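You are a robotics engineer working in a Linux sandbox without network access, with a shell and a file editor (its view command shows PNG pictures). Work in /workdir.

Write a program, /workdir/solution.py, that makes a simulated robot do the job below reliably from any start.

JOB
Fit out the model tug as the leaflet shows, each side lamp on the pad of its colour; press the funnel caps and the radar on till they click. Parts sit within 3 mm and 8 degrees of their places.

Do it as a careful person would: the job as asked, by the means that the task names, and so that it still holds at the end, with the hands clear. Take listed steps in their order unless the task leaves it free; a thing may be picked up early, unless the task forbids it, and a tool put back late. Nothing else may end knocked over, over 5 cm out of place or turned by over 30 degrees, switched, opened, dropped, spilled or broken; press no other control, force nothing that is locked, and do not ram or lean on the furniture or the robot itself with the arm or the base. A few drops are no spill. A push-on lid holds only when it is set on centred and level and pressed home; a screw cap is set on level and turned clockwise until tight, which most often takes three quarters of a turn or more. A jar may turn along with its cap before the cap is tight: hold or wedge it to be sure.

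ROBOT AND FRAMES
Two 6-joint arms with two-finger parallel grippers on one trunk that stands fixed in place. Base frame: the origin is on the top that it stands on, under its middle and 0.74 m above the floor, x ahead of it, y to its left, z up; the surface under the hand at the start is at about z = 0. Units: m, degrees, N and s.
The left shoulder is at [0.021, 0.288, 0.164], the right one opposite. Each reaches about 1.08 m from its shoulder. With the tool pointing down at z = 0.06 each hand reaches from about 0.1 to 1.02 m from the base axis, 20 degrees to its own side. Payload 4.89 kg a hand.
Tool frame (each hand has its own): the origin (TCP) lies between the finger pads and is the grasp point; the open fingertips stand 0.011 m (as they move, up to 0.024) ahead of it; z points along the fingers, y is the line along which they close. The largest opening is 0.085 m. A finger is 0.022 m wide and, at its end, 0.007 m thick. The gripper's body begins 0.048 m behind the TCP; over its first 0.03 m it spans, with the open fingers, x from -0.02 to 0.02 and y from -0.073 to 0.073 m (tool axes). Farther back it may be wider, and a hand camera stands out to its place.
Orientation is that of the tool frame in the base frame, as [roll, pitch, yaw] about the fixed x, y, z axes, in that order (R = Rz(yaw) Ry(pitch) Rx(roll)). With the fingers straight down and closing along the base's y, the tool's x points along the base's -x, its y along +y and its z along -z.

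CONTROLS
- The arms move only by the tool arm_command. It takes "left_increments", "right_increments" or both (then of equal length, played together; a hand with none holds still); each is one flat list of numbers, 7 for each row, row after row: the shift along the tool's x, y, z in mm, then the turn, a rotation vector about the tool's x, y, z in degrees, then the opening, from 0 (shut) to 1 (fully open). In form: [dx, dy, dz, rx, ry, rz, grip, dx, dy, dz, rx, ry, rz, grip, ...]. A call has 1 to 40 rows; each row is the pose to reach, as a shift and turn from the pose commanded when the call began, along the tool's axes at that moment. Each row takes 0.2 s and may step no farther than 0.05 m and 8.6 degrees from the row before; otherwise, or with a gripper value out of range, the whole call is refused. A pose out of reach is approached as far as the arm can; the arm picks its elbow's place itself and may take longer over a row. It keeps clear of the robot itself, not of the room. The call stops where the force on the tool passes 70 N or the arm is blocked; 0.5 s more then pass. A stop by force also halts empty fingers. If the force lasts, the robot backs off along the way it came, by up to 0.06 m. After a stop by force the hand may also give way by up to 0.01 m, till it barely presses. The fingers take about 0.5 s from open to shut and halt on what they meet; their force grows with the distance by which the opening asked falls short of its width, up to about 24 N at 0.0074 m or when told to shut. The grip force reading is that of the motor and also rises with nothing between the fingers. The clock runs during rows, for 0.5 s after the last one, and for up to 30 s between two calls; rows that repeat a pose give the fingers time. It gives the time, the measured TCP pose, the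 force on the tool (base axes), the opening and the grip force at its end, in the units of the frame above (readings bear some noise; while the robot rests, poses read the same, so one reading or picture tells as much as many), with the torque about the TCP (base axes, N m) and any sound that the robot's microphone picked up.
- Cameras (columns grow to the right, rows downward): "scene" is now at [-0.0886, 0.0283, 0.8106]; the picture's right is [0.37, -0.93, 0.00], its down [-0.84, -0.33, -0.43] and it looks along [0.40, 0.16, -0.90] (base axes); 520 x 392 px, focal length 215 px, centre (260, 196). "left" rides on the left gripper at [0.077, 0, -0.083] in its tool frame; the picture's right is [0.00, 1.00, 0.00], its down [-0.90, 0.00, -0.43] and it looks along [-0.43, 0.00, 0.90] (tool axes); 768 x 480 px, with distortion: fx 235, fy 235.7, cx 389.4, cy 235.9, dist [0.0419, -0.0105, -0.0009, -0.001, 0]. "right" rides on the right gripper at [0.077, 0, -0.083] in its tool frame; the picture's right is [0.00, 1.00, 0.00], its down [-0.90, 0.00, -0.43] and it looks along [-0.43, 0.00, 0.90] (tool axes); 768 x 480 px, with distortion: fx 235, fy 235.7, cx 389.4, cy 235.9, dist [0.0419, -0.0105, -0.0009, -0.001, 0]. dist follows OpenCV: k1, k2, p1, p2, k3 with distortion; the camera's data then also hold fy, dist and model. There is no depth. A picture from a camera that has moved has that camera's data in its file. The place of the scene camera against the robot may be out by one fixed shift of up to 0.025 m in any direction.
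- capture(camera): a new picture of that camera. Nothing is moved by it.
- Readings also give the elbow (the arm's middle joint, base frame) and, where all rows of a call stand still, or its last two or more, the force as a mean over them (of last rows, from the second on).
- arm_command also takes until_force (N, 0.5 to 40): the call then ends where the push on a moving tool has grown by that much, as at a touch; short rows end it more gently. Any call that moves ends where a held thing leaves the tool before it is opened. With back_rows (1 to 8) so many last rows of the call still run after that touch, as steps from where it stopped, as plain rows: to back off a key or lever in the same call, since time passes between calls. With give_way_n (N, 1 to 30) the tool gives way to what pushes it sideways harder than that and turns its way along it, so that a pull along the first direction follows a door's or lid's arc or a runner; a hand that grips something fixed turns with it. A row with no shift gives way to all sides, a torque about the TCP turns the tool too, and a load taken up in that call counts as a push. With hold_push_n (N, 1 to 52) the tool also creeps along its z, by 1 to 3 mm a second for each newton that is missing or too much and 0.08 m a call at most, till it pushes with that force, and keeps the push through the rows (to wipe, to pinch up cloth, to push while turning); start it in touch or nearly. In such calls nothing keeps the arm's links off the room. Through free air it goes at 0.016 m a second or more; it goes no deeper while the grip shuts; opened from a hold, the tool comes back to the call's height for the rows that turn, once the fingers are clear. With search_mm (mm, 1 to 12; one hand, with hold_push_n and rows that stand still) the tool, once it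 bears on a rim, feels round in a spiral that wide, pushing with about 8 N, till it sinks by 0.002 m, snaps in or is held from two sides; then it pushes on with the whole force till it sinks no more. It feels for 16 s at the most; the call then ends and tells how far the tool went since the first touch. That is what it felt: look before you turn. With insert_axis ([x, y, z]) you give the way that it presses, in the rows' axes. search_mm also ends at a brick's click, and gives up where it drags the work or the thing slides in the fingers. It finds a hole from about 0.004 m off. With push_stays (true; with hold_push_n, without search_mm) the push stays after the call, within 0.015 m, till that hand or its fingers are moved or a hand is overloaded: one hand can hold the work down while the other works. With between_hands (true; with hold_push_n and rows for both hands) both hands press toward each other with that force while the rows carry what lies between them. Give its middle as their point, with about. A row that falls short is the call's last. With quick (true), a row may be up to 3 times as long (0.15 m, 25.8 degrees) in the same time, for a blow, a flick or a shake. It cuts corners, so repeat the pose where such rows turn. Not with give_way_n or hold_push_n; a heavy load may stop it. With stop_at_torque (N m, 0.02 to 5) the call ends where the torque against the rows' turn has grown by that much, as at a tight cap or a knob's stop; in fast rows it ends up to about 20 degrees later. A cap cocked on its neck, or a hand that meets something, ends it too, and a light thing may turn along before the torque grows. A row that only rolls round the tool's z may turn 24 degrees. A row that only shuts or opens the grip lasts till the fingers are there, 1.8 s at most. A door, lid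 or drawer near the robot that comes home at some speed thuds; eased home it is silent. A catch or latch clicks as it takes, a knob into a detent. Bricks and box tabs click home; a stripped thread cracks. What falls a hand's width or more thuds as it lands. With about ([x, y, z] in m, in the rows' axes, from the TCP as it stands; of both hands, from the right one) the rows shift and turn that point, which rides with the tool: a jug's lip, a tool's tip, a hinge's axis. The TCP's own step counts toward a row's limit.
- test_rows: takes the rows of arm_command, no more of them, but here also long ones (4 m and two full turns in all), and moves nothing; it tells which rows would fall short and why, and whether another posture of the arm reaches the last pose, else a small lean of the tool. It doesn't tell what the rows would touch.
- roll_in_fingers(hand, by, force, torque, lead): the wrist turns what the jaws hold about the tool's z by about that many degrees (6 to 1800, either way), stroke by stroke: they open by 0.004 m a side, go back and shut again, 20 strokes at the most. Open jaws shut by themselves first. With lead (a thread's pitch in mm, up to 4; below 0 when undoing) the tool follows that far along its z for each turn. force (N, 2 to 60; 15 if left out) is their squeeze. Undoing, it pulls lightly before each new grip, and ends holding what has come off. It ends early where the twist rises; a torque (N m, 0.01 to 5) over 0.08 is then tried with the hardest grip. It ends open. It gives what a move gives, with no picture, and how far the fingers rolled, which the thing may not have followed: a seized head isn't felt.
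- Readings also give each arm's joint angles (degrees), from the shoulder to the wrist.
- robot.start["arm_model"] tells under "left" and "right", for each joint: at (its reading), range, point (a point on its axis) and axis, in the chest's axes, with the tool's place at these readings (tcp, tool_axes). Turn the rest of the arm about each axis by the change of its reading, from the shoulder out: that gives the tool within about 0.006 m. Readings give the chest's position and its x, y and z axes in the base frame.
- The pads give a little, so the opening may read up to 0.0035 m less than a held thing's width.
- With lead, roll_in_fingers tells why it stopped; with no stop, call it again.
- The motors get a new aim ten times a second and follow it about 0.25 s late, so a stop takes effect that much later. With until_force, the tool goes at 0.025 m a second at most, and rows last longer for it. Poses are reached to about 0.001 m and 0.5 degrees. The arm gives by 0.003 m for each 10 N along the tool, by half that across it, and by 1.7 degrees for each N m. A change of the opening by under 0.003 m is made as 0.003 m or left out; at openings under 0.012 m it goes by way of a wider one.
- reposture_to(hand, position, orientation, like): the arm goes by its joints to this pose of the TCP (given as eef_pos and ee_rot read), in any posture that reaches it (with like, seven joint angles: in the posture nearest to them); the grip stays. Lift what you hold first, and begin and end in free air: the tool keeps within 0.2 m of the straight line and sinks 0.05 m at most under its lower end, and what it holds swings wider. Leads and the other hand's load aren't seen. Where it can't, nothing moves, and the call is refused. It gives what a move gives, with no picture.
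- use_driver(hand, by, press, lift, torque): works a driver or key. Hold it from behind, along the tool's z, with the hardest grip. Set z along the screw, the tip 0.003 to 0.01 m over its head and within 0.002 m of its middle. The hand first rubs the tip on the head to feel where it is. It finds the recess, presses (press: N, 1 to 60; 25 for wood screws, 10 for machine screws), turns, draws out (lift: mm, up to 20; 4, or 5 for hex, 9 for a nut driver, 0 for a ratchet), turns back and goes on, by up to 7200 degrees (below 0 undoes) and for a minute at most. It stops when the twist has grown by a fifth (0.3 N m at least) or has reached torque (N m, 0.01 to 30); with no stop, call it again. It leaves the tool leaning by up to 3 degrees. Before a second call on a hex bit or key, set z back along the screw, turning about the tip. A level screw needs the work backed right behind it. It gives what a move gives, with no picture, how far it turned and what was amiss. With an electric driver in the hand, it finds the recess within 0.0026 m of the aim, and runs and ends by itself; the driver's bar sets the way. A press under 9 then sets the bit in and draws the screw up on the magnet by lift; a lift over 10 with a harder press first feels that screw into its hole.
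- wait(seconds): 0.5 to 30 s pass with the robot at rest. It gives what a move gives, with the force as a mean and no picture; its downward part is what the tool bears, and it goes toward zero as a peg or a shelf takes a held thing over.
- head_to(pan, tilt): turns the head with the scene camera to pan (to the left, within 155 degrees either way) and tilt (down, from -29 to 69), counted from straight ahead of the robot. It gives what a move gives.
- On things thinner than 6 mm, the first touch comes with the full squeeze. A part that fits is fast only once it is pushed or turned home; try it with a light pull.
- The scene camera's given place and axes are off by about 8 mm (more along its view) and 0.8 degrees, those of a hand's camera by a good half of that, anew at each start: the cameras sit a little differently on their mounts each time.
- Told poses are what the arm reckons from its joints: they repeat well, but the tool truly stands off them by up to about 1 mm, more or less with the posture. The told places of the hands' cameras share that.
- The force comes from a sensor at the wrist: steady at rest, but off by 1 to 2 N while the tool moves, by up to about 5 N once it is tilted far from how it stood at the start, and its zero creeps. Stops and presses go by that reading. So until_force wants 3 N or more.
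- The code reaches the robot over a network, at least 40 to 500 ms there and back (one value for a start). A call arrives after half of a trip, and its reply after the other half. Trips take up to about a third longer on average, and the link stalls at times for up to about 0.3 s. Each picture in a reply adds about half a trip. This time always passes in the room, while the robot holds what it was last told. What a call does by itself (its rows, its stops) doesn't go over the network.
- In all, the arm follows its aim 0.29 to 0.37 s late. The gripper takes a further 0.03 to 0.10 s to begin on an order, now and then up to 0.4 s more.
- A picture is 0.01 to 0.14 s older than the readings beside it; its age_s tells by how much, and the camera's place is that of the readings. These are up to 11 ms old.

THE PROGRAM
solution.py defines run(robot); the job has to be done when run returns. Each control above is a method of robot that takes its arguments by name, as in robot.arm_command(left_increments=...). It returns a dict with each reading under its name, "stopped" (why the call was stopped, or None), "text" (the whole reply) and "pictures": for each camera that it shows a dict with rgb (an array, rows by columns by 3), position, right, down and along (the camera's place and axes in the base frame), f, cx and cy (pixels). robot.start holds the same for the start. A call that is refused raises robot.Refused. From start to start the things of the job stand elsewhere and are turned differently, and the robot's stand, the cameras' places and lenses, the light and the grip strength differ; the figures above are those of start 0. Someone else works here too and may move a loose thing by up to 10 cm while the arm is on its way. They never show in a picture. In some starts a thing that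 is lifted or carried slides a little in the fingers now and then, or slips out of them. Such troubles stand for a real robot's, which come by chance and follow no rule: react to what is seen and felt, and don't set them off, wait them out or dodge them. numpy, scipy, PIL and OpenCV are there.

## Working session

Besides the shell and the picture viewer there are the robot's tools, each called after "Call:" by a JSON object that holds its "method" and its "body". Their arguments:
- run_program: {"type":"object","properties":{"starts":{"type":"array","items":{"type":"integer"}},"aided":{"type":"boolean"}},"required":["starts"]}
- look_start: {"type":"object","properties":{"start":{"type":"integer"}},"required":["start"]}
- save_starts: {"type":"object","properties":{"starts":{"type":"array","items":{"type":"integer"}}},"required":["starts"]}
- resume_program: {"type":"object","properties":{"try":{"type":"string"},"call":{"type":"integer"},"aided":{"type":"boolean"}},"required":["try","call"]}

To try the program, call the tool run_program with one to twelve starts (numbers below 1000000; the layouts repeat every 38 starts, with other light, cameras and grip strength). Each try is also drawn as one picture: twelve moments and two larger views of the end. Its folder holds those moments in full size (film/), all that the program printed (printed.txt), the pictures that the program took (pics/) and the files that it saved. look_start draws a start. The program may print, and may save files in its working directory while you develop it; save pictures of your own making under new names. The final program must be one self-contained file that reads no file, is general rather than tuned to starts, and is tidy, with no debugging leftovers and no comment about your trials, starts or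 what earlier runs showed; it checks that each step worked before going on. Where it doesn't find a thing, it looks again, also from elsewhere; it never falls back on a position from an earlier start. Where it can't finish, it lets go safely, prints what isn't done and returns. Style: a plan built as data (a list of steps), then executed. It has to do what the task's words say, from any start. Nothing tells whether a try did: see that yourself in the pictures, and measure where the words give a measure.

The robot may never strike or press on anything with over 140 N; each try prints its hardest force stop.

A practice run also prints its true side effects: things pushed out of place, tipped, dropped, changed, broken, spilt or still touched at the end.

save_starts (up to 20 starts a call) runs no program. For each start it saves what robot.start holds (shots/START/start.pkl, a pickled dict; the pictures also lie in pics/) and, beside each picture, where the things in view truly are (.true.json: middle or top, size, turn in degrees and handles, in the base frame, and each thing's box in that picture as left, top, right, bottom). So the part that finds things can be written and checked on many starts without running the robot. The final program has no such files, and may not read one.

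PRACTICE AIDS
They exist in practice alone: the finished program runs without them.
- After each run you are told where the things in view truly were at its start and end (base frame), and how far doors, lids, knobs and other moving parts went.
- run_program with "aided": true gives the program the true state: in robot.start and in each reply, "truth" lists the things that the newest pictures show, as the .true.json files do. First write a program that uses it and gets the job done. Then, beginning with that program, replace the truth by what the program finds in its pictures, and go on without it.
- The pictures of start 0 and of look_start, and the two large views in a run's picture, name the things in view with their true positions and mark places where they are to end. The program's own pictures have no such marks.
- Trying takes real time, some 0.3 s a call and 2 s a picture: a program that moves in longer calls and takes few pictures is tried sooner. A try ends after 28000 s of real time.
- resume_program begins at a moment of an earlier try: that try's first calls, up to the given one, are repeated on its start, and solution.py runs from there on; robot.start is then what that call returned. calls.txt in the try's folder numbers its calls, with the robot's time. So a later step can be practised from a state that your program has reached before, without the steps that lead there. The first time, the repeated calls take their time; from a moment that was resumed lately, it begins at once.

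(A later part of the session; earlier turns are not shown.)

```bash
cd /workdir && ls -la . src tmp | head -100 && wc -l src/*.py
```

```text
.:
total 56
drwxr-xr-x  9 agent agent 4096 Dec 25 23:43 .
drwxr-xr-x 22 root  root  4096 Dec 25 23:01 ..
drwxr-xr-x  2 agent agent 4096 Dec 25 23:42 data
-rw-r--r--  1 agent agent 1592 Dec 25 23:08 lib0.py
drwxr-xr-x  2 agent agent 4096 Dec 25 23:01 pics
drwxr-xr-x 24 agent agent 4096 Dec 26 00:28 runs
drwxr-xr-x 40 agent agent 4096 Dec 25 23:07 shots
-rw-r--r--  1 agent agent 8290 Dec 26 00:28 solution.py
drwxr-xr-x  2 agent agent 4096 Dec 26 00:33 src
drwxr-xr-x  3 agent agent 4096 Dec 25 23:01 start0
drwxr-xr-x  3 agent agent 4096 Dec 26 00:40 tmp

src:
total 88
drwxr-xr-x 2 agent agent  4096 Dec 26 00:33 .
drwxr-xr-x 9 agent agent  4096 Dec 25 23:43 ..
-rw-r--r-- 1 agent agent  2525 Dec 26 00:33 a_base.py
-rw-r--r-- 1 agent agent  2703 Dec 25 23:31 b_kin.py
-rw-r--r-- 1 agent agent  2741 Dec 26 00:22 c_paints.py
-rw-r--r-- 1 agent agent  6448 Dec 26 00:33 c_shapes.py
-rw-r--r-- 1 agent agent  1685 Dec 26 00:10 d_hand.py
-rw-r--r-- 1 agent agent  4875 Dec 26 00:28 d_parts.py
-rw-r--r-- 1 agent agent 11893 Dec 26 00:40 e_vision.py
-rw-r--r-- 1 agent agent  5973 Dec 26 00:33 f_search.py
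-rw-r--r-- 1 agent agent  9854 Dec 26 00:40 g_world.py
-rw-r--r-- 1 agent agent  7305 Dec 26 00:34 h_space.py
-rw-r--r-- 1 agent agent  6151 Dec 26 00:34 i_moves.py

tmp:
total 605788
drwxr-xr-x 3 agent agent      4096 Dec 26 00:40 .
drwxr-xr-x 9 agent agent      4096 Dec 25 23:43 ..
-rw-r--r-- 1 agent agent      4059 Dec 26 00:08 P.json
-rw-r--r-- 1 agent agent   1065021 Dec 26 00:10 a.png
-rw-r--r-- 1 agent agent      4337 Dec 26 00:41 a.txt
-rw-r--r-- 1 agent agent   2824367 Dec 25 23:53 b.png
-rw-r--r-- 1 agent agent      4362 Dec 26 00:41 b.txt
-rw-r--r-- 1 agent agent      4890 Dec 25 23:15 ba.py
-rw-r--r-- 1 agent agent 405811039 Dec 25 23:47 best.pkl
-rw-r--r-- 1 agent agent      5445 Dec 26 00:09 cal.pkl
-rw-r--r-- 1 agent agent      3248 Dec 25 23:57 collect.py
-rw-r--r-- 1 agent agent      1034 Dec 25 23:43 crops.py
-rw-r--r-- 1 agent agent      1085 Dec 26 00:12 det.py
-rw-r--r-- 1 agent agent      1316 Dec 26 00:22 det2.py
-rw-r--r-- 1 agent agent       924 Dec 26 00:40 det3.py
-rw-r--r-- 1 agent agent      1431 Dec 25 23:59 em.py
-rw-r--r-- 1 agent agent       978 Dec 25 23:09 leaf.py
-rw-r--r-- 1 agent agent   2465849 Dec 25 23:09 leafA.png
-rw-r--r-- 1 agent agent   2447423 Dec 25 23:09 leafB.png
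-rw-r--r-- 1 agent agent      3857 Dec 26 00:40 lib.py
-rw-r--r-- 1 agent agent   3515977 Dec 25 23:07 m0.png
-rw-r--r-- 1 agent agent   3189840 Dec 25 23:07 m1.png
-rw-r--r-- 1 agent agent      9076 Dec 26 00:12 measure.py
-rw-r--r-- 1 agent agent    692973 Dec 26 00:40 o.png
-rw-r--r-- 1 agent agent      1144 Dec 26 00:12 o1
-rw-r--r-- 1 agent agent      1133 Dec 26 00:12 o2
-rw-r--r-- 1 agent agent      1294 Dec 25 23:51 pads.py
-rw-r--r-- 1 agent agent   9260116 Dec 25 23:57 pix.pkl
-rw-r--r-- 1 agent agent      8407 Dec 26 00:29 ps.txt
-rw-r--r-- 1 agent agent 188777573 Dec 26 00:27 radar.pkl
-rw-r--r-- 1 agent agent       850 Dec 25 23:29 room.py
-rw-r--r-- 1 agent agent     82702 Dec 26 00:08 state.pkl
-rw-r--r-- 1 agent agent       463 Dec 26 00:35 t.py
-rw-r--r-- 1 agent agent       454 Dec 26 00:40 t2.py
-rw-r--r-- 1 agent agent      1651 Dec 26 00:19 t3.py
-rw-r--r-- 1 agent agent       926 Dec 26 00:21 t4.py
-rw-r--r-- 1 agent agent       930 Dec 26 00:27 t5.py
-rw-r--r-- 1 agent agent       890 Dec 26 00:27 t6.py
-rw-r--r-- 1 agent agent      1886 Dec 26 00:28 t7.py
-rw-r--r-- 1 agent agent       798 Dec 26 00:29 t8.py
-rw-r--r-- 1 agent agent       246 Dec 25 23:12 truth.py
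drwxr-xr-x 2 agent agent      4096 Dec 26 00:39 w
-rw-r--r-- 1 agent agent      2151 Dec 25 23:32 xlib.py
   96 src/a_base.py
   60 src/b_kin.py
   50 src/c_paints.py
  128 src/c_shapes.py
   33 src/d_hand.py
   74 src/d_parts.py
  208 src/e_vision.py
   92 src/f_search.py
  156 src/g_world.py
  124 src/h_space.py
  122 src/i_moves.py
 1143 total
```

```bash
cd /workdir && cat src/a_base.py src/b_kin.py src/c_paints.py src/c_shapes.py src/d_hand.py
```

```text
import itertools
from dataclasses import dataclass
from functools import cached_property, lru_cache

import cv2
import numpy as np
from scipy import ndimage
from scipy.spatial import ConvexHull, cKDTree
from scipy.spatial.transform import Rotation

MM = 0.001
UP = np.array([0.0, 0.0, 1.0])


# ---------------------------------------------------------------- poses (4 x 4 matrices)

def pose(position=(0, 0, 0), rotation=np.eye(3)):
    T = np.eye(4)
    T[:3, :3], T[:3, 3] = rotation, position
    return T


def rot(axis, degrees):
    """The turn about the x, y or z axis."""
    c, s = np.cos(np.radians(degrees)), np.sin(np.radians(degrees))
    return np.array({"x": [[1, 0, 0], [0, c, -s], [0, s, c]],
                     "y": [[c, 0, s], [0, 1, 0], [-s, 0, c]],
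                     "z": [[c, -s, 0], [s, c, 0], [0, 0, 1]]}[axis], float)


def turn(axis, degrees):
    return pose(rotation=rot(axis, degrees))


def inverse(T):
    return pose(-T[:3, :3].T @ T[:3, 3], T[:3, :3].T)


def apply(T, points):
    return np.asarray(points) @ T[:3, :3].T + T[:3, 3]


def shifted(T, shift):
    return pose(T[:3, 3] + shift, T[:3, :3])


def rotvec(R):
    return Rotation.from_matrix(R).as_rotvec()


def from_rotvec(v):
    return cv2.Rodrigues(np.asarray(v, float))[0]


def unit(v):
    return v / np.maximum(np.linalg.norm(v, axis=-1, keepdims=True), 1e-12)


def angle_between(a, b):
    return np.degrees(np.arccos(np.clip(unit(a) @ unit(b), -1, 1)))


def distance(A, B):
    return np.linalg.norm(A[:3, 3] - B[:3, 3])


def twist(A, B):
    """The angle between two poses."""
    return np.degrees(np.arccos(np.clip((np.sum(A[:3, :3] * B[:3, :3]) - 1) / 2, -1, 1)))


def tilt(T):
    return angle_between(T[:3, 2], UP)


def heading(v):
    return np.degrees(np.arctan2(v[1], v[0]))


def wrap(degrees):
    return (degrees + 180) % 360 - 180


def between(A, B, t):
    """The pose at the fraction t of the straight way from A to B."""
    return pose((1 - t) * A[:3, 3] + t * B[:3, 3], A[:3, :3] @ from_rotvec(t * rotvec(A[:3, :3].T @ B[:3, :3])))


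def turn_onto(a, b):
    """The smallest turn that brings the direction a to b."""
    return from_rotvec(unit(np.cross(a, b) + 1e-12) * np.radians(angle_between(a, b)))


def tool_down(position, yaw=0.0, lean=0.0, roll=0.0):
    """A tool pose with the fingers down and the camera behind them, seen along yaw; lean swings them to the camera's side."""
    return pose(position, rot("z", yaw) @ rot("y", lean) @ rot("x", roll) @ np.diag([-1.0, 1.0, -1.0]))


# ---------------------------------------------------------------- the arms' kinematics

SIDES = {"left": 1, "right": -1}
BASE_XY, SHOULDER_Z = np.array([0.06, 0.42]), 0.164
UPPER_ARM, FOREARM, WRIST_OFFSET, WRIST_LINK, HAND_LENGTH = 0.425, 0.392, 0.134, 0.1, 0.242
JOINT_LOW = np.array([-60, -60, 12, -60, 15, -168])
JOINT_HIGH = np.array([110, 100, 160, 265, 165, 168])
PARK_JOINTS = np.array([40.0, -5.0, 35.0, 30.0, 90.0, 40.0])


def mirrored(T, side):
    """The right arm is the mirror image of the left one."""
    M = np.diag([1.0, side, 1.0, 1.0])
    return M @ T @ M


def arm_frames(q):
    """The left arm's joint centres, from the base out, and its tool pose at the joint angles q."""
    q1, q2, q3, q4, q5, q6 = np.radians(q)
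    ahead, across = np.array([np.cos(q1), -np.sin(q1), 0]), np.array([np.sin(q1), np.cos(q1), 0])
    top = np.array([*BASE_XY, SHOULDER_Z])
    elbow = top + UPPER_ARM * (np.sin(q2) * ahead + np.cos(q2) * UP)
    wrist = elbow + FOREARM * (np.sin(q2 + q3) * ahead + np.cos(q2 + q3) * UP)
    pitch = q4 - q2 - q3
    link = np.cos(pitch) * ahead + np.sin(pitch) * UP
    z = np.sin(q5) * np.cross(across, link) - np.cos(q5) * across
    x = -np.cos(q6) * link + np.sin(q6) * np.cross(z, link)
    flange = wrist - WRIST_OFFSET * across + WRIST_LINK * link
    tool = pose(flange + HAND_LENGTH * z, np.c_[x, np.cross(z, x), z])
    inward = -WRIST_OFFSET * across
    return np.array([top, top + inward, elbow + inward, elbow, wrist, wrist + inward, flange]), tool


def forward(q, side):
    return mirrored(arm_frames(q)[1], side)


def joints_for(T, side):
    """The joint angles (elbow up, wrist ahead) that give the tool pose T, or None."""
    T = mirrored(T, side)
    x, z = T[:3, 0], T[:3, 2]
    flange = T[:3, 3] - HAND_LENGTH * z - [*BASE_XY, SHOULDER_Z]
    radius = np.hypot(*flange[:2])
    if radius < WRIST_OFFSET + 0.03:
        return None
    q1 = -np.arctan2(flange[1], flange[0]) - np.arcsin(WRIST_OFFSET / radius)
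    ahead, across = np.array([np.cos(q1), -np.sin(q1), 0]), np.array([np.sin(q1), np.cos(q1), 0])
    link = unit(np.cross(z, across))
    wrist = flange - WRIST_LINK * link
    out, high = wrist @ ahead, wrist[2]
    bend = (out ** 2 + high ** 2 - UPPER_ARM ** 2 - FOREARM ** 2) / (2 * UPPER_ARM * FOREARM)
    if abs(bend) > 1:
        return None
    q3 = np.arccos(bend)
    q2 = np.arctan2(out, high) - np.arctan2(FOREARM * np.sin(q3), UPPER_ARM + FOREARM * np.cos(q3))
    q = np.degrees([q1, q2, q3, q2 + q3 + np.arctan2(link[2], link @ ahead), np.arccos(-z @ across),
                    np.arctan2(x @ np.cross(z, link), -x @ link)])
    return q if np.all(q >= JOINT_LOW) and np.all(q <= JOINT_HIGH) else None


# ---------------------------------------------------------------- colours

# How each paint looks from shade to full light: red, green, blue and the spread of its hue in per cent.
PAINTS = {
    "mat": [(24, 46, 42, 4), (50, 84, 72, 3.5), (80, 123, 99, 3.5), (105, 158, 127, 3.5)],
    "table": [(26, 22, 16, 5), (53, 44, 32, 6), (100, 76, 53, 4), (140, 102, 68, 3.5), (175, 138, 103, 3.5)],
    "deck": [(70, 60, 40, 6), (106, 85, 58, 5), (171, 130, 80, 4), (205, 168, 114, 4)],
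    "peg": [(70, 50, 25, 12), (130, 98, 56, 6), (185, 155, 105, 5)],
    "rope": [(88, 79, 59, 5), (166, 142, 100, 4)],
    "black": [(10, 14, 12, 7), (37, 39, 40, 5), (42, 37, 34, 4), (75, 73, 72, 4)],
    "slate": [(31, 37, 39, 6), (60, 66, 70, 5), (110, 113, 116, 4)],
    "white": [(65, 76, 70, 5), (115, 117, 107, 5), (206, 199, 185, 4)],
    "cream": [(62, 64, 48, 5), (101, 101, 76, 5), (220, 206, 172, 4)],
    "red": [(49, 19, 11, 16), (138, 40, 32, 10), (185, 77, 68, 10)],
    "orange": [(58, 30, 13, 9), (105, 44, 15, 8), (202, 98, 46, 12), (220, 140, 90, 7)],
    "yellow": [(55, 48, 14, 11), (100, 74, 18, 13), (208, 168, 71, 11)],
    "brass": [(55, 50, 15, 13), (108, 83, 22, 10), (200, 165, 65, 13)],
    "green": [(7, 34, 16, 12), (14, 70, 30, 16)],
    "blue": [(18, 32, 62, 10), (45, 70, 116, 9), (80, 105, 160, 8)],
}
PAINT_INDEX = {name: i for i, name in enumerate(PAINTS)}
LEVELS, DARKEST, BRIGHTEST = 64, np.log(20), np.log(275)
UNSEEN = LEVELS ** 3


def colour_codes(rgb):
    level = ((np.log(np.clip(rgb, 0, 255) + 20) - DARKEST) / (BRIGHTEST - DARKEST) * (LEVELS - 1) + 0.5).astype(np.int32)
    return (level[..., 0] * LEVELS + level[..., 1]) * LEVELS + level[..., 2]


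@lru_cache(maxsize=None)
def likeness_table():
    """For each paint and colour code, from 0 to 1: how much likelier that paint is than the surroundings."""
    r, g, b = np.meshgrid(*[np.linspace(DARKEST, BRIGHTEST, LEVELS, dtype=np.float32)] * 3, indexing="ij")
    density = np.zeros((len(PAINTS), LEVELS ** 3), np.float32)
    for row, swatches in zip(density, PAINTS.values()):
        for *rgb, spread in swatches:
            dr, dg, db = (channel.ravel() - np.log(value + 20) for channel, value in zip((r, g, b), rgb))
            hue = ((dr - dg) ** 2 + (db - dg) ** 2) / (spread / 100) ** 2
            row += (1 + hue / 12) ** -7 * np.exp(-((dr + dg + db) / 3) ** 2 / 0.15) / (spread / 100) ** 2 / len(swatches)
    ground = density[PAINT_INDEX["mat"]] + density[PAINT_INDEX["table"]]
    likeness = density / (density + 0.5 * ground + 0.02 * density.sum(axis=0) + 0.3)
    return np.c_[likeness, np.full(len(PAINTS), 0.5, np.float32)]


@lru_cache(maxsize=None)
def shape_likeness(shape):
    return likeness_table()[shape.probes[2]].max(axis=0)


# ---------------------------------------------------------------- shapes, made of convex pieces (given in mm)

class Solid:
    """A convex piece of one paint. A plain piece hides and hinders, but its edges are not looked for."""

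    def __init__(self, paint, corners, plain=False):
        self.paint, self.corners, self.plain = PAINT_INDEX[paint], np.array(corners, float) * MM, plain
        self.hull = ConvexHull(self.corners)
        self.planes = np.unique(self.hull.equations.round(7), axis=0)
        self.centre = (self.corners.min(0) + self.corners.max(0)) / 2
        self.radius = np.linalg.norm(self.corners - self.centre, axis=1).max()

    def depth(self, points):
        """How far the points lie inside."""
        return -(points @ self.planes[:, :3].T + self.planes[:, 3]).max(axis=1)

    def hides(self, points, eye):
        """Whether the sight lines from the points to the eye pass through this piece."""
        start = points @ self.planes[:, :3].T + self.planes[:, 3] + 0.05 * MM
        change = self.planes[:, :3] @ eye + self.planes[:, 3] - start
        crossing = -start / np.where(change == 0, 1e-12, change)
        return np.where(change < 0, crossing, 0).max(axis=1, initial=0) < np.where(change >= 0, crossing, 1).min(axis=1, initial=1)

    def edge_samples(self, spacing):
        """Rows of point, direction, the normals of the two faces, length and paint."""
        rows = []
        for i, (face, neighbours) in enumerate(zip(self.hull.simplices, self.hull.neighbors)):
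            for k, j in enumerate(neighbours):
                a, b = self.hull.equations[[i, j], :3]
                if j > i and a @ b < 0.9999:
                    p, q = self.corners[np.delete(face, k)]
                    length = np.linalg.norm(q - p)
                    n = max(1, round(length / spacing))
                    rows += [[*p + (q - p) * (s + 0.5) / n, *(q - p) / length, *a, *b, length / n, self.paint] for s in range(n)]
        return np.array(rows)

    def skin_samples(self, spacing):
        """Rows of point, normal and paint, spread evenly over the surface."""
        a, b, c = self.corners[self.hull.simplices].transpose(1, 0, 2)
        areas = np.cumsum(np.linalg.norm(np.cross(b - a, c - a), axis=1) / 2)
        k = np.arange(max(1, round(areas[-1] / spacing ** 2))) + 0.5
        face = np.searchsorted(areas, k * areas[-1] / len(k))
        r, s = np.sqrt(k * 0.7548777 % 1)[:, None], (k * 0.5698403 % 1)[:, None]
        points = (1 - r) * a[face] + r * ((1 - s) * b[face] + s * c[face])
        return np.c_[points, self.hull.equations[face, :3], np.full(len(k), self.paint)]


class Shape:
    def __init__(self, solids, spacing=1.5):
        self.solids, self.spacing = solids, spacing * MM
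        self.corners = np.vstack([solid.corners for solid in solids])
        self.centre = (self.corners.min(0) + self.corners.max(0)) / 2
        self.radius = np.linalg.norm(self.corners - self.centre, axis=1).max()

    def exposed(self, rows, lift=0):
        return rows[np.max([solid.depth(rows[:, :3] + lift) for solid in self.solids], axis=0) < 0.02 * MM]

    @cached_property
    def edges(self):
        return self.exposed(np.vstack([solid.edge_samples(self.spacing) for solid in self.solids if not solid.plain]))

    @cached_property
    def skin(self):
        rows = np.vstack([solid.skin_samples(self.spacing) for solid in self.solids])
        return self.exposed(rows, 0.1 * MM * rows[:, 3:6])

    @cached_property
    def cloud(self):
        """Points all over the surface, some millimetres apart."""
        points = np.r_[self.edges[:, :3], self.skin[:, :3]]
        return np.float32(points[np.unique(points // (2.2 * self.spacing), axis=0, return_index=True)[1]])

    @cached_property
    def rests(self):
        """The directions that point up in the poses in which the shape can lie, upright first."""
        hull, middle = ConvexHull(self.corners), self.skin[:, :3].mean(axis=0)
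        normals, heights = hull.equations[:, :3], -hull.equations[:, :3] @ middle - hull.equations[:, 3]
        stable = [n for n, h in zip(normals, heights)
                  if all(np.all(normals @ (h * n + 1.2 * MM * side) <= heights + 1e-6) for side in unit(np.cross(n, np.r_[np.eye(3), -np.eye(3)])))
                  or abs(n[2]) < 0.3 and np.all(normals @ (h * n) <= heights + 1e-6)]
        return np.vstack([UP, np.unique(-np.array(stable).round(3), axis=0)])

    @cached_property
    def probes(self):
        """Some points of the skin, edge samples of a shell just outside it, and the main paints."""
        drawn = [solid for solid in self.solids if not solid.plain]
        main = [solid for solid in drawn if solid.paint != PAINT_INDEX["peg"]]
        skin = self.skin[np.max([solid.depth(self.skin[:, :3]) for solid in drawn], axis=0) > -0.01 * MM]
        shell = Solid("mat", np.vstack([solid.corners for solid in main]) / MM).edge_samples(self.radius / 4)
        shell[:, :3] += unit(shell[:, 6:9] + shell[:, 9:12]) * (1.5 * MM + 0.03 * self.radius)
        order = np.random.default_rng(0).permutation
        shares = np.bincount(skin[:, 6].astype(int)) / len(skin)
        return np.float32(order(skin)[:240]), np.float32(order(shell)[:240]), sorted({s.paint for s in main if shares[s.paint] > 0.1})

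    def hides(self, points, eye):
        hidden, sight = np.zeros(len(points), bool), unit(eye - points)
        for solid in self.solids:
            offset = solid.centre - points
            ahead = np.maximum(np.einsum("ij,ij->i", offset, sight), 0)
            near = np.flatnonzero(~hidden & (np.einsum("ij,ij->i", offset, offset) - ahead ** 2 < solid.radius ** 2))
            if len(near):
                hidden[near] = solid.hides(points[near], eye)
        return hidden


def prism(outline, low, high):
    return [(x, y, z) for x, y in outline for z in (low, high)]


def box(xs, ys, zs):
    return list(itertools.product(xs, ys, zs))


def both_sides(half):
    return half + [(x, -y) for x, y in half]


def lathe(profile, at=(0, 0, 0), axis="z", facets=24):
    """A round piece from its (radius, height) pairs."""
    angles = np.arange(facets) * 2 * np.pi / facets
    points = np.array([(r * np.cos(a), r * np.sin(a), h) for r, h in profile for a in angles])
    return np.roll(points, "zxy".index(axis), axis=1) + at


def cylinder(diameter, low, high, **where):
    return lathe([(diameter / 2, low), (diameter / 2, high)], **where)


# ---------------------------------------------------------------- the hand, in its tool frame

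PAD_WIDTH, PAD_LENGTH, WIDEST = 0.022, 0.0375, 0.085


def fingertip_z(opening):
    """How far the fingertips stand ahead of the TCP."""
    return np.sqrt(0.0575 ** 2 - (opening / 2 - 0.0057) ** 2) - 0.033


def link(half_width, *joints):
    """A bar of the finger linkage round its (y, z, radius) joints."""
    return [(x, y + r * np.cos(a), z + r * np.sin(a))
            for x in (-half_width, half_width) for y, z, r in joints for a in np.arange(0.5, 8) * np.pi / 4]


@lru_cache(maxsize=None)
def hand_shape(opening):
    y, tip = opening / 2 / MM, fingertip_z(opening) / MM
    inner, outer = (y + 7.5, tip - 44.5), (y + 25.5, tip - 51)
    crank = np.arctan2(inner[1] + 77.5, inner[0] - 13.2) - 0.99
    knuckle = (30.6 + 31.7 * np.cos(crank), -83.5 + 31.7 * np.sin(crank))
    pad = [(s * x, tip - z) for s in (-1, 1) for x, z in ((11, 37.5), (11, 4), (9.8, 1.2), (7, 0))]
    finger = [("black", [(x, y + t, z) for x, z in pad for t in (0, 7.5)]),
              ("black", box((-7.5, 7.5), (y + 7, y + 13), (tip - 5, tip - 40)) + link(7.5, (*inner, 6), (*outer, 6.5))),
              ("black", link(19.5, (*inner, 6.5), (13.2, -77.5, 6.5))),
              ("black", link(13.5, (*outer, 6), (*knuckle, 6.5))),
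              ("black", link(13.5, (*knuckle, 6.5), (30.6, -83.5, 8)))]
    solids = [Solid(paint, np.array(corners) * (1, side, 1)) for side in (-1, 1) for paint, corners in finger]
    body = [*box((-15, 15), (-20, 20), (-48, -50)), *box((-22, 22), (-30, 30), (-70, -90)), *cylinder(76, -150, -100, facets=12)]
    return Shape(solids + [Solid("black", body)], 3)
```

```bash
cd /workdir && cat src/d_parts.py src/e_vision.py
```

```text
# ---------------------------------------------------------------- the kit: origins at the foot, x toward the bow, z up

PEG_HEIGHT, MAT_HEIGHT, DECK_HEIGHT = 0.009, 0.008, 0.066


def pegs(z, height, places=((0, 0),)):
    return [Solid("peg", lathe([(3, 0), (3, height - 1.6), (1.8, height)], at=(x, y, z), facets=16)) for x, y in places]


def hull_shape():
    deck = np.array(both_sides([(-167.5, 21.5), (-160.7, 34.5), (-143.3, 44.7), (-115, 48), (-50, 51.5), (40, 51.5),
                                (82.5, 47.5), (115, 40.2), (143.8, 26.2), (160.6, 12.5), (167.5, 3)]))
    places = both_sides([(-148, 22), (-112, 16), (-66, 10), (108, 27)]) + [(-18, 0), (62, 0), (140, 0)]
    return Shape([Solid("deck", prism(deck, 65.7, 66)), *pegs(66, 9, places),
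                  Solid("slate", prism(deck * (1.024, 1.058), 58, 65.7) + prism(deck * (0.85, 0.6), 12, 13), plain=True),
                  Solid("black", box((-135, 135), (-45, 45), (0, 12)), plain=True)], 2.5)


def wheelhouse_shape():
    panes = [((-18.6, 23), (-6.4, 23)), ((-2.6, 23), (9.6, 23)), ((15.8, 21.2), (23.2, 13.8)), ((25, 9.8), (25, -9.8))]
    panes += [((a, -b), (c, -d)) for (a, b), (c, d) in panes[:3]]
    return Shape([Solid("cream", prism(both_sides([(-24, 23), (14, 23), (25, 12)]), 0, 29.8)), *pegs(29.8, 8, [(-12, 0), (12, 0)]),
                  *(Solid("black", prism([*pane, *np.array(pane) * 1.008], 15, 25.5)) for pane in panes)])


def boat_shape():
    hull = np.array(both_sides([(12, 15.5), (8.3, 26.3), (0, 33), (-8.3, 26.3), (-12, 15.5)]))
    return Shape([Solid("orange", prism(hull, 0, 15.7)), Solid("white", prism(hull - 1.7 * unit(hull * (1, 0.2)), 15.7, 17.8))])


def lamp_shape(colour):
    return Shape([Solid(colour, cylinder(12.8, 0, 16)), Solid("brass", lathe([(6.4, 16), (6.4, 17), (3, 20)]))], 1.2)


def pads_shape(opening):
    """The finger pads as their own camera sees them."""
    y, tip = opening / 2 / MM, fingertip_z(opening) / MM + 0.1
    face = [(side * x, tip - z) for side in (-1, 1) for x, z in ((10.8, 37.2), (10.8, 4.1), (9.6, 1.2), (6.7, 0))]
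    layers = [Solid(paint, [(x, side * (y + t), z) for x, z in face for t in span])
              for side in (-1, 1) for paint, span in (("black", (0, 1.6)), ("slate", (1.6, 6.8)))]
    return Shape(layers + [Solid("black", box((-11, 9), (side * (y + 0.5), side * (y + 8)), (tip - 42, tip - 20)), plain=True)
                           for side in (-1, 1)], 0.7)


SHAPES = {
    "mat": Shape([Solid("mat", box((-140, 140), (-390, 390), (0, 8)))], 6),
    "leaflet": Shape([Solid("white", [(x, y, z) for x, z in ((0, 4), (152, 268), (152.3, 267.8)) for y in (-210, 210)]),
                      Solid("slate", [(x, y, z) for x, z in ((-1, 0), (154, 266), (193, 0)) for y in (-208, 208)], plain=True)], 6),
    "hull": hull_shape(),
    "deckhouse": Shape([Solid("white", prism(both_sides([(-59, 23), (-53, 29), (53, 29), (59, 23)]), 0, 27.8)),
                        *pegs(27.8, 9, [(-38, 15), (-38, -15), (16, 0), (42, 0)])], 2),
    "roof": Shape([Solid("orange", prism(both_sides([(-30, 29), (14, 29), (32, 13)]), 0, 11.8)),
                   Solid("red", cylinder(14.6, 11.8, 12, at=(0, 21, 0))), Solid("green", cylinder(14.6, 11.8, 12, at=(0, -21, 0))),
                   *pegs(11.8, 9, [(-19, 0), (21, 0), (0, 21), (0, -21)])]),
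    "wheelhouse": wheelhouse_shape(),
    "work boat": boat_shape(),
    "winch": Shape([Solid("slate", prism(both_sides([(-14, 19), (-12, 21), (12, 21), (14, 19)]), 0, 12.2)),
                    *(Solid("slate", box((-9.5, 9.5), (side * 15.2, side * 18.6), (12.2, 31.3))) for side in (-1, 1)),
                    Solid("rope", cylinder(15, -15.2, 15.2, at=(0, 0, 22.6), axis="y"))]),
    "funnel": Shape([Solid("yellow", cylinder(22, 0, 39.7)), Solid("red", cylinder(22.2, 25.8, 32.5)), *pegs(39.7, 8)]),
    "capstan": Shape([Solid("red", cylinder(17.6, 0, 17)), Solid("red", lathe([(7.8, 17), (11.1, 22.7), (6, 24.3), (0, 25)]))]),
    "mast": Shape([Solid("white", cylinder(17.3, 0, 15.3)), Solid("white", lathe([(5.8, 15.3), (4.7, 52)])),
                   Solid("white", cylinder(18.2, 52, 55)), *pegs(55, 7.5)]),
    "radar": Shape([Solid("slate", cylinder(16, 0, 13)), Solid("blue", box((-3.8, 3.8), (-18.8, 18.8), (13, 20)))], 1.2),
    "funnel cap": Shape([Solid("black", cylinder(22.8, 0, 11.8)), Solid("black", cylinder(10, 11.8, 15.9))], 1.2),
    "searchlight": Shape([Solid("brass", cylinder(13.8, 0, 13.3)),
                          Solid("brass", lathe([(4.9, -6.4), (6.9, -3.2), (6.9, 6.4)], at=(0, 0, 19.6), axis="x")),
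                          Solid("white", cylinder(12.2, 6.4, 6.9, at=(0, 0, 19.6), axis="x"))], 1.2),
    "bollard": Shape([Solid("black", cylinder(12.6, 0, 16)), Solid("black", lathe([(6.3, 16), (8, 18.5), (5.1, 19.5), (0, 20)]))], 1.2),
    "red lamp": lamp_shape("red"),
    "green lamp": lamp_shape("green"),
}


# ---------------------------------------------------------------- pictures

@dataclass(eq=False)
class Body:
    """A shape at a pose: in the base frame, or in the tool frame while it rides with a hand."""
    name: str
    shape: Shape
    pose: np.ndarray
    rides: bool = False

    @property
    def centre(self):
        return apply(self.pose, self.shape.centre)


class Camera:
    """A hand's camera, with its pose in the tool frame; its pictures are straightened to those of a pinhole."""

    def __init__(self, picture, tool):
        self.middle, self.size = np.array([picture["cx"], picture["cy"]], np.float32), np.array(picture["rgb"].shape[1::-1])
        self.focus = np.float32(1.045 * picture["f"])
        told, wanted = (np.array([[fx, 0, picture["cx"]], [0, fy, picture["cy"]], [0, 0, 1]])
                        for fx, fy in ((picture["f"], picture["fy"]), (self.focus, self.focus)))
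        self.maps = cv2.initUndistortRectifyMap(told, np.array(picture["dist"]), None, wanted, tuple(self.size), cv2.CV_32FC1)
        self.pose = inverse(tool) @ pose(picture["position"], np.c_[picture["right"], picture["down"], picture["along"]])

    def straighten(self, rgb):
        """The picture without distortion, a little smoothed, in sixteenths of a colour level."""
        straight = cv2.remap(rgb.astype(np.float32), *self.maps, cv2.INTER_CUBIC, borderMode=cv2.BORDER_REPLICATE)
        return np.int16(16 * cv2.GaussianBlur(straight, (0, 0), 0.6))

    def project(self, points):
        return points[..., :2] * (self.focus / np.maximum(points[..., 2:], 0.001)) + self.middle

    def frames(self, pixels, margin=4):
        return np.all((pixels > margin) & (pixels < self.size - 1 - margin), axis=-1)


class View:
    """A picture of a hand's camera, with the pose of that hand and the bodies that rode with it."""

    def __init__(self, image, camera, tool, riders):
        self.image, self.camera, self.tool, self.riders = image, camera, tool, riders

    @property
    def pose(self):
        return self.tool @ self.camera.pose

    def seen(self, body):
        """The body's pose in the camera's frame."""
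        return inverse(self.camera.pose if body.rides else self.pose) @ body.pose

    def hidden(self, points, bodies):
        """Which of these points of the camera's frame lie behind one of the bodies."""
        hidden, sight = np.zeros(len(points), bool), unit(points)
        for body in [*self.riders, *bodies]:
            T = self.seen(body)
            centre = apply(T, body.shape.centre)
            near = np.flatnonzero(~hidden & (centre @ centre - (sight @ centre) ** 2 < body.shape.radius ** 2))
            if len(near):
                back = inverse(T)
                hidden[near] = body.shape.hides(apply(back, points[near]), back[:3, 3])
        return hidden

    def window(self, centre, radius, bodies):
        """The colour codes round a place, blanked where something stands before it."""
        point = apply(inverse(self.pose), centre)
        half = 1.2 * radius * self.camera.focus * np.linalg.norm(point) / max(point[2], 0.03) ** 2
        low, high = (np.clip(self.camera.project(point) + side * half, 2, self.camera.size - 2).astype(int) for side in (-1, 1))
        codes = np.full(self.image.shape[:2], UNSEEN, np.int32)
        if np.all(high > low):
            u, v = np.meshgrid(*(np.linspace(a, b, 48) for a, b in zip(low, high)))
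            rays = unit(np.c_[(np.c_[u.ravel(), v.ravel()] - self.camera.middle) / self.camera.focus, np.ones(u.size)])
            hidden = self.hidden(rays * max(np.linalg.norm(point) - 0.5 * radius, 0.15 * (radius > 0.1)), bodies).reshape(u.shape)
            hidden = cv2.resize(cv2.dilate(hidden.astype(np.uint8), None), tuple(high - low), interpolation=cv2.INTER_NEAREST)
            area = np.s_[low[1]:high[1], low[0]:high[0]]
            codes[area] = np.where(hidden, UNSEEN, colour_codes(self.image[area] / np.float32(16)))
        return codes

    def outline(self, body, bodies):
        """The body's edge samples in sight: points, pixels, outward directions, lengths in pixels, paints, and which are creases."""
        T, edges = self.seen(body), body.shape.edges
        sight = inverse(T)[:3, 3] - edges[:, :3]
        a, b = edges[:, 6:9], edges[:, 9:12]
        sees_a, sees_b = np.einsum("ij,ij->i", sight, a) > 0, np.einsum("ij,ij->i", sight, b) > 0
        crease = sees_a & sees_b & (np.einsum("ij,ij->i", a, b) < 0.8)
        rows = np.flatnonzero((sees_a != sees_b) | crease)
        points = apply(T, edges[rows, :3])
        framed = self.camera.frames(self.camera.project(points)) & (points[:, 2] > 0.02)
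        rows = rows[framed][~self.hidden(points[framed], [body, *(other for other in bodies if other is not body)])]
        edges = edges[rows]
        pixels, ahead, outside = (self.camera.project(apply(T, edges[:, :3] + 0.1 * MM * step))
                                  for step in (0, edges[:, 3:6], edges[:, 6:9] + edges[:, 9:12]))
        along = (ahead - pixels) / (0.1 * MM)
        across = unit(along[:, ::-1] * [1, -1])
        across *= np.where(np.einsum("ij,ij->i", across, outside - pixels) < 0, -1, 1)[:, None]
        return edges[:, :3], pixels, across, np.linalg.norm(along, axis=1) * edges[:, 12], edges[:, 13].astype(int), crease[rows]

    def find_edges(self, body, bodies, reach):
        """For the body's edge samples, the likeliest step in colour within reach pixels: points, pixels, directions, weights, most weight."""
        points, pixels, across, lengths, paints, crease = self.outline(body, bodies)
        if len(points) == 0:
            return points, pixels, across, lengths, 0
        steps = np.arange(-np.ceil(2 * reach) - 4, np.ceil(2 * reach) + 5) / 2
        where = (pixels[:, None] + steps[:, None] * across[:, None]).astype(np.float32)
        colours = np.maximum(cv2.remap(self.image, where, None, cv2.INTER_CUBIC, borderMode=cv2.BORDER_REPLICATE), 0) / np.float32(16)
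        contrast = np.linalg.norm(colours[:, 2:] - colours[:, :-2], axis=2)
        before, peak, after = contrast[:, 2:-4], contrast[:, 3:-3], contrast[:, 4:-2]
        likeness = likeness_table()[paints[:, None], colour_codes(colours)]
        inside, outside = likeness[:, 1:-7], likeness[:, 7:-1]
        fitting = np.where(crease[:, None], 0.6 * np.minimum(inside, outside) + 0.1, (inside + 0.05) / (inside + 0.7 * outside + 0.25))
        strength = fitting * peak ** 2 / (peak ** 2 + 20 + 0.3 * colours[:, 4:-4].mean(axis=2)) * (peak >= before) * (peak >= after)
        merit = strength * peak ** 0.3 * np.exp(-1.5 * (steps[4:-4] / reach) ** 2)
        best = np.arange(len(points)), merit.argmax(axis=1)
        summit = (before - after)[best] / np.minimum((before - 2 * peak + after)[best], -1e-6)
        offset = steps[4:-4][best[1]] + 0.25 * np.clip(summit, -1, 1)
        return points, pixels + offset[:, None] * across, across, strength[best] * np.minimum(lengths, 3), np.minimum(lengths, 3).sum()


# ---------------------------------------------------------------- fitting shapes to edges

class Unknown:
    """A rigid move of some bodies, or of a camera on its mount, about a frame; slack is its spread in mm and degrees."""

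    def __init__(self, movers, frame, slack):
        self.movers, self.frame, self.start = movers, frame, frame
        self.slack = np.r_[np.array(slack[:3]) * MM, np.radians(slack[3:])]

    @property
    def moved(self):
        change = inverse(self.start) @ self.frame
        return np.r_[change[:3, 3], rotvec(change[:3, :3])]

    def move_to(self, frame):
        change, self.frame = frame @ inverse(self.frame), frame
        for mover in self.movers:
            mover.pose = change @ mover.pose

    def influence(self, view, body, points, gradients):
        """How the six parts of the move change residuals with these gradients at these points of the camera's frame."""
        if view.camera in self.movers:
            frame, sign = inverse(view.camera.pose) @ self.frame, -1
        elif body in self.movers:
            frame, sign = inverse(view.camera.pose if body.rides else view.pose) @ self.frame, 1
        else:
            return np.zeros((len(points), 6))
        gradients = sign * gradients @ frame[:3, :3]
        return np.c_[gradients, np.cross(apply(inverse(frame), points), gradients)]


def fit(unknowns, sightings, bodies, reaches=(4, 2.5, 1.5), weigh=None):
    """Makes the unknown moves that lay the edges of each (view, body) on its picture's. Returns the share of edges found."""
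    slack = np.concatenate([unknown.slack for unknown in unknowns])
    for reach in reaches:
        matches = [(view, body, *view.find_edges(body, bodies, reach)) for view, body in sightings]
        for tolerance in reach * np.array([0.6, 0.4, 0.3]):
            H = np.diag(1 / slack ** 2)
            g = np.concatenate([unknown.moved for unknown in unknowns]) / slack ** 2
            found = 0
            for view, body, local, pixels, across, weights, _ in matches:
                points = apply(view.seen(body), local)
                errors = np.einsum("ij,ij->i", view.camera.project(points) - pixels, across)
                gradients = across * view.camera.focus / points[:, 2:]
                gradients = np.c_[gradients, -np.einsum("ij,ij->i", gradients, points[:, :2]) / points[:, 2]]
                J = np.hstack([unknown.influence(view, body, points, gradients) for unknown in unknowns])
                weights = weights / (1 + (errors / tolerance) ** 2) ** 2
                found += weights.sum()
                if weigh:
                    weights = weights * weigh(body, local)
                H, g = H + J.T @ (J * weights[:, None]), g + J.T @ (errors * weights)
            for unknown, step in zip(unknowns, np.linalg.solve(H, -g).reshape(-1, 6)):
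                unknown.move_to(unknown.frame @ pose(step[:3], from_rotvec(step[3:])))
    return found / (sum(match[-1] for match in matches) + 10)


def fit_from(offsets, unknown, sightings, bodies, reaches):
    """Fits from each of these offsets of the unknown's frame and keeps the best. Returns its share of edges found."""
    first, options = unknown.frame, []
    for offset in offsets:
        unknown.start = first @ offset
        unknown.move_to(unknown.start)
        options.append((fit([unknown], sightings, bodies, reaches), unknown.frame))
    share, unknown.start = max(options, key=lambda option: option[0])
    unknown.move_to(unknown.start)
    return share


def grid(xs=(0,), ys=(0,), zs=(0,)):
    return [pose(np.array(shift) * MM) for shift in itertools.product(xs, ys, zs)]


def aim_at_pads(views, opening):
    """Moves a camera on its mount till it sees its own pads where they are. Returns that sighting."""
    camera, pads = views[0].camera, Body("pads", pads_shape(opening), np.eye(4), rides=True)
    mean = View(np.int16(sum(view.image / np.float32(len(views)) for view in views)), camera, np.eye(4), [])
    grey = ndimage.gaussian_filter(mean.image.mean(axis=2), 1)
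    patches = ndimage.label(grey < 0.6 * np.median(grey[-40:, 100:200]) + 0.4 * np.median(grey[:len(grey) // 2]))[0]
    rows, columns = np.nonzero(np.isin(patches, patches[-1][patches[-1] > 0]))
    aside = (columns - camera.middle[0]) / camera.focus
    tips = np.array([(columns[half & (rows == rows[half].min() + 1)].mean(), rows[half].min())
                     for half in (np.abs(aside - 0.5 * side) < 0.5 for side in (-1, 1))])
    between_tips = np.r_[tips.mean(axis=0) - camera.middle, camera.focus] * (opening + 0.002) / np.ptp(tips[:, 0])
    camera.pose = shifted(camera.pose, (0.009, 0, fingertip_z(opening)) - apply(camera.pose, between_tips))
    unknown = Unknown([camera], pose(camera.pose[:3, 3]), (3, 3, 3, 0.1, 0.1, 0.1))
    fit_from(grid((-2, 0, 2), (0,), (-4, -2, 0, 2, 4)), unknown, [(mean, pads)], [], (6, 3, 2))
    return mean, pads
```

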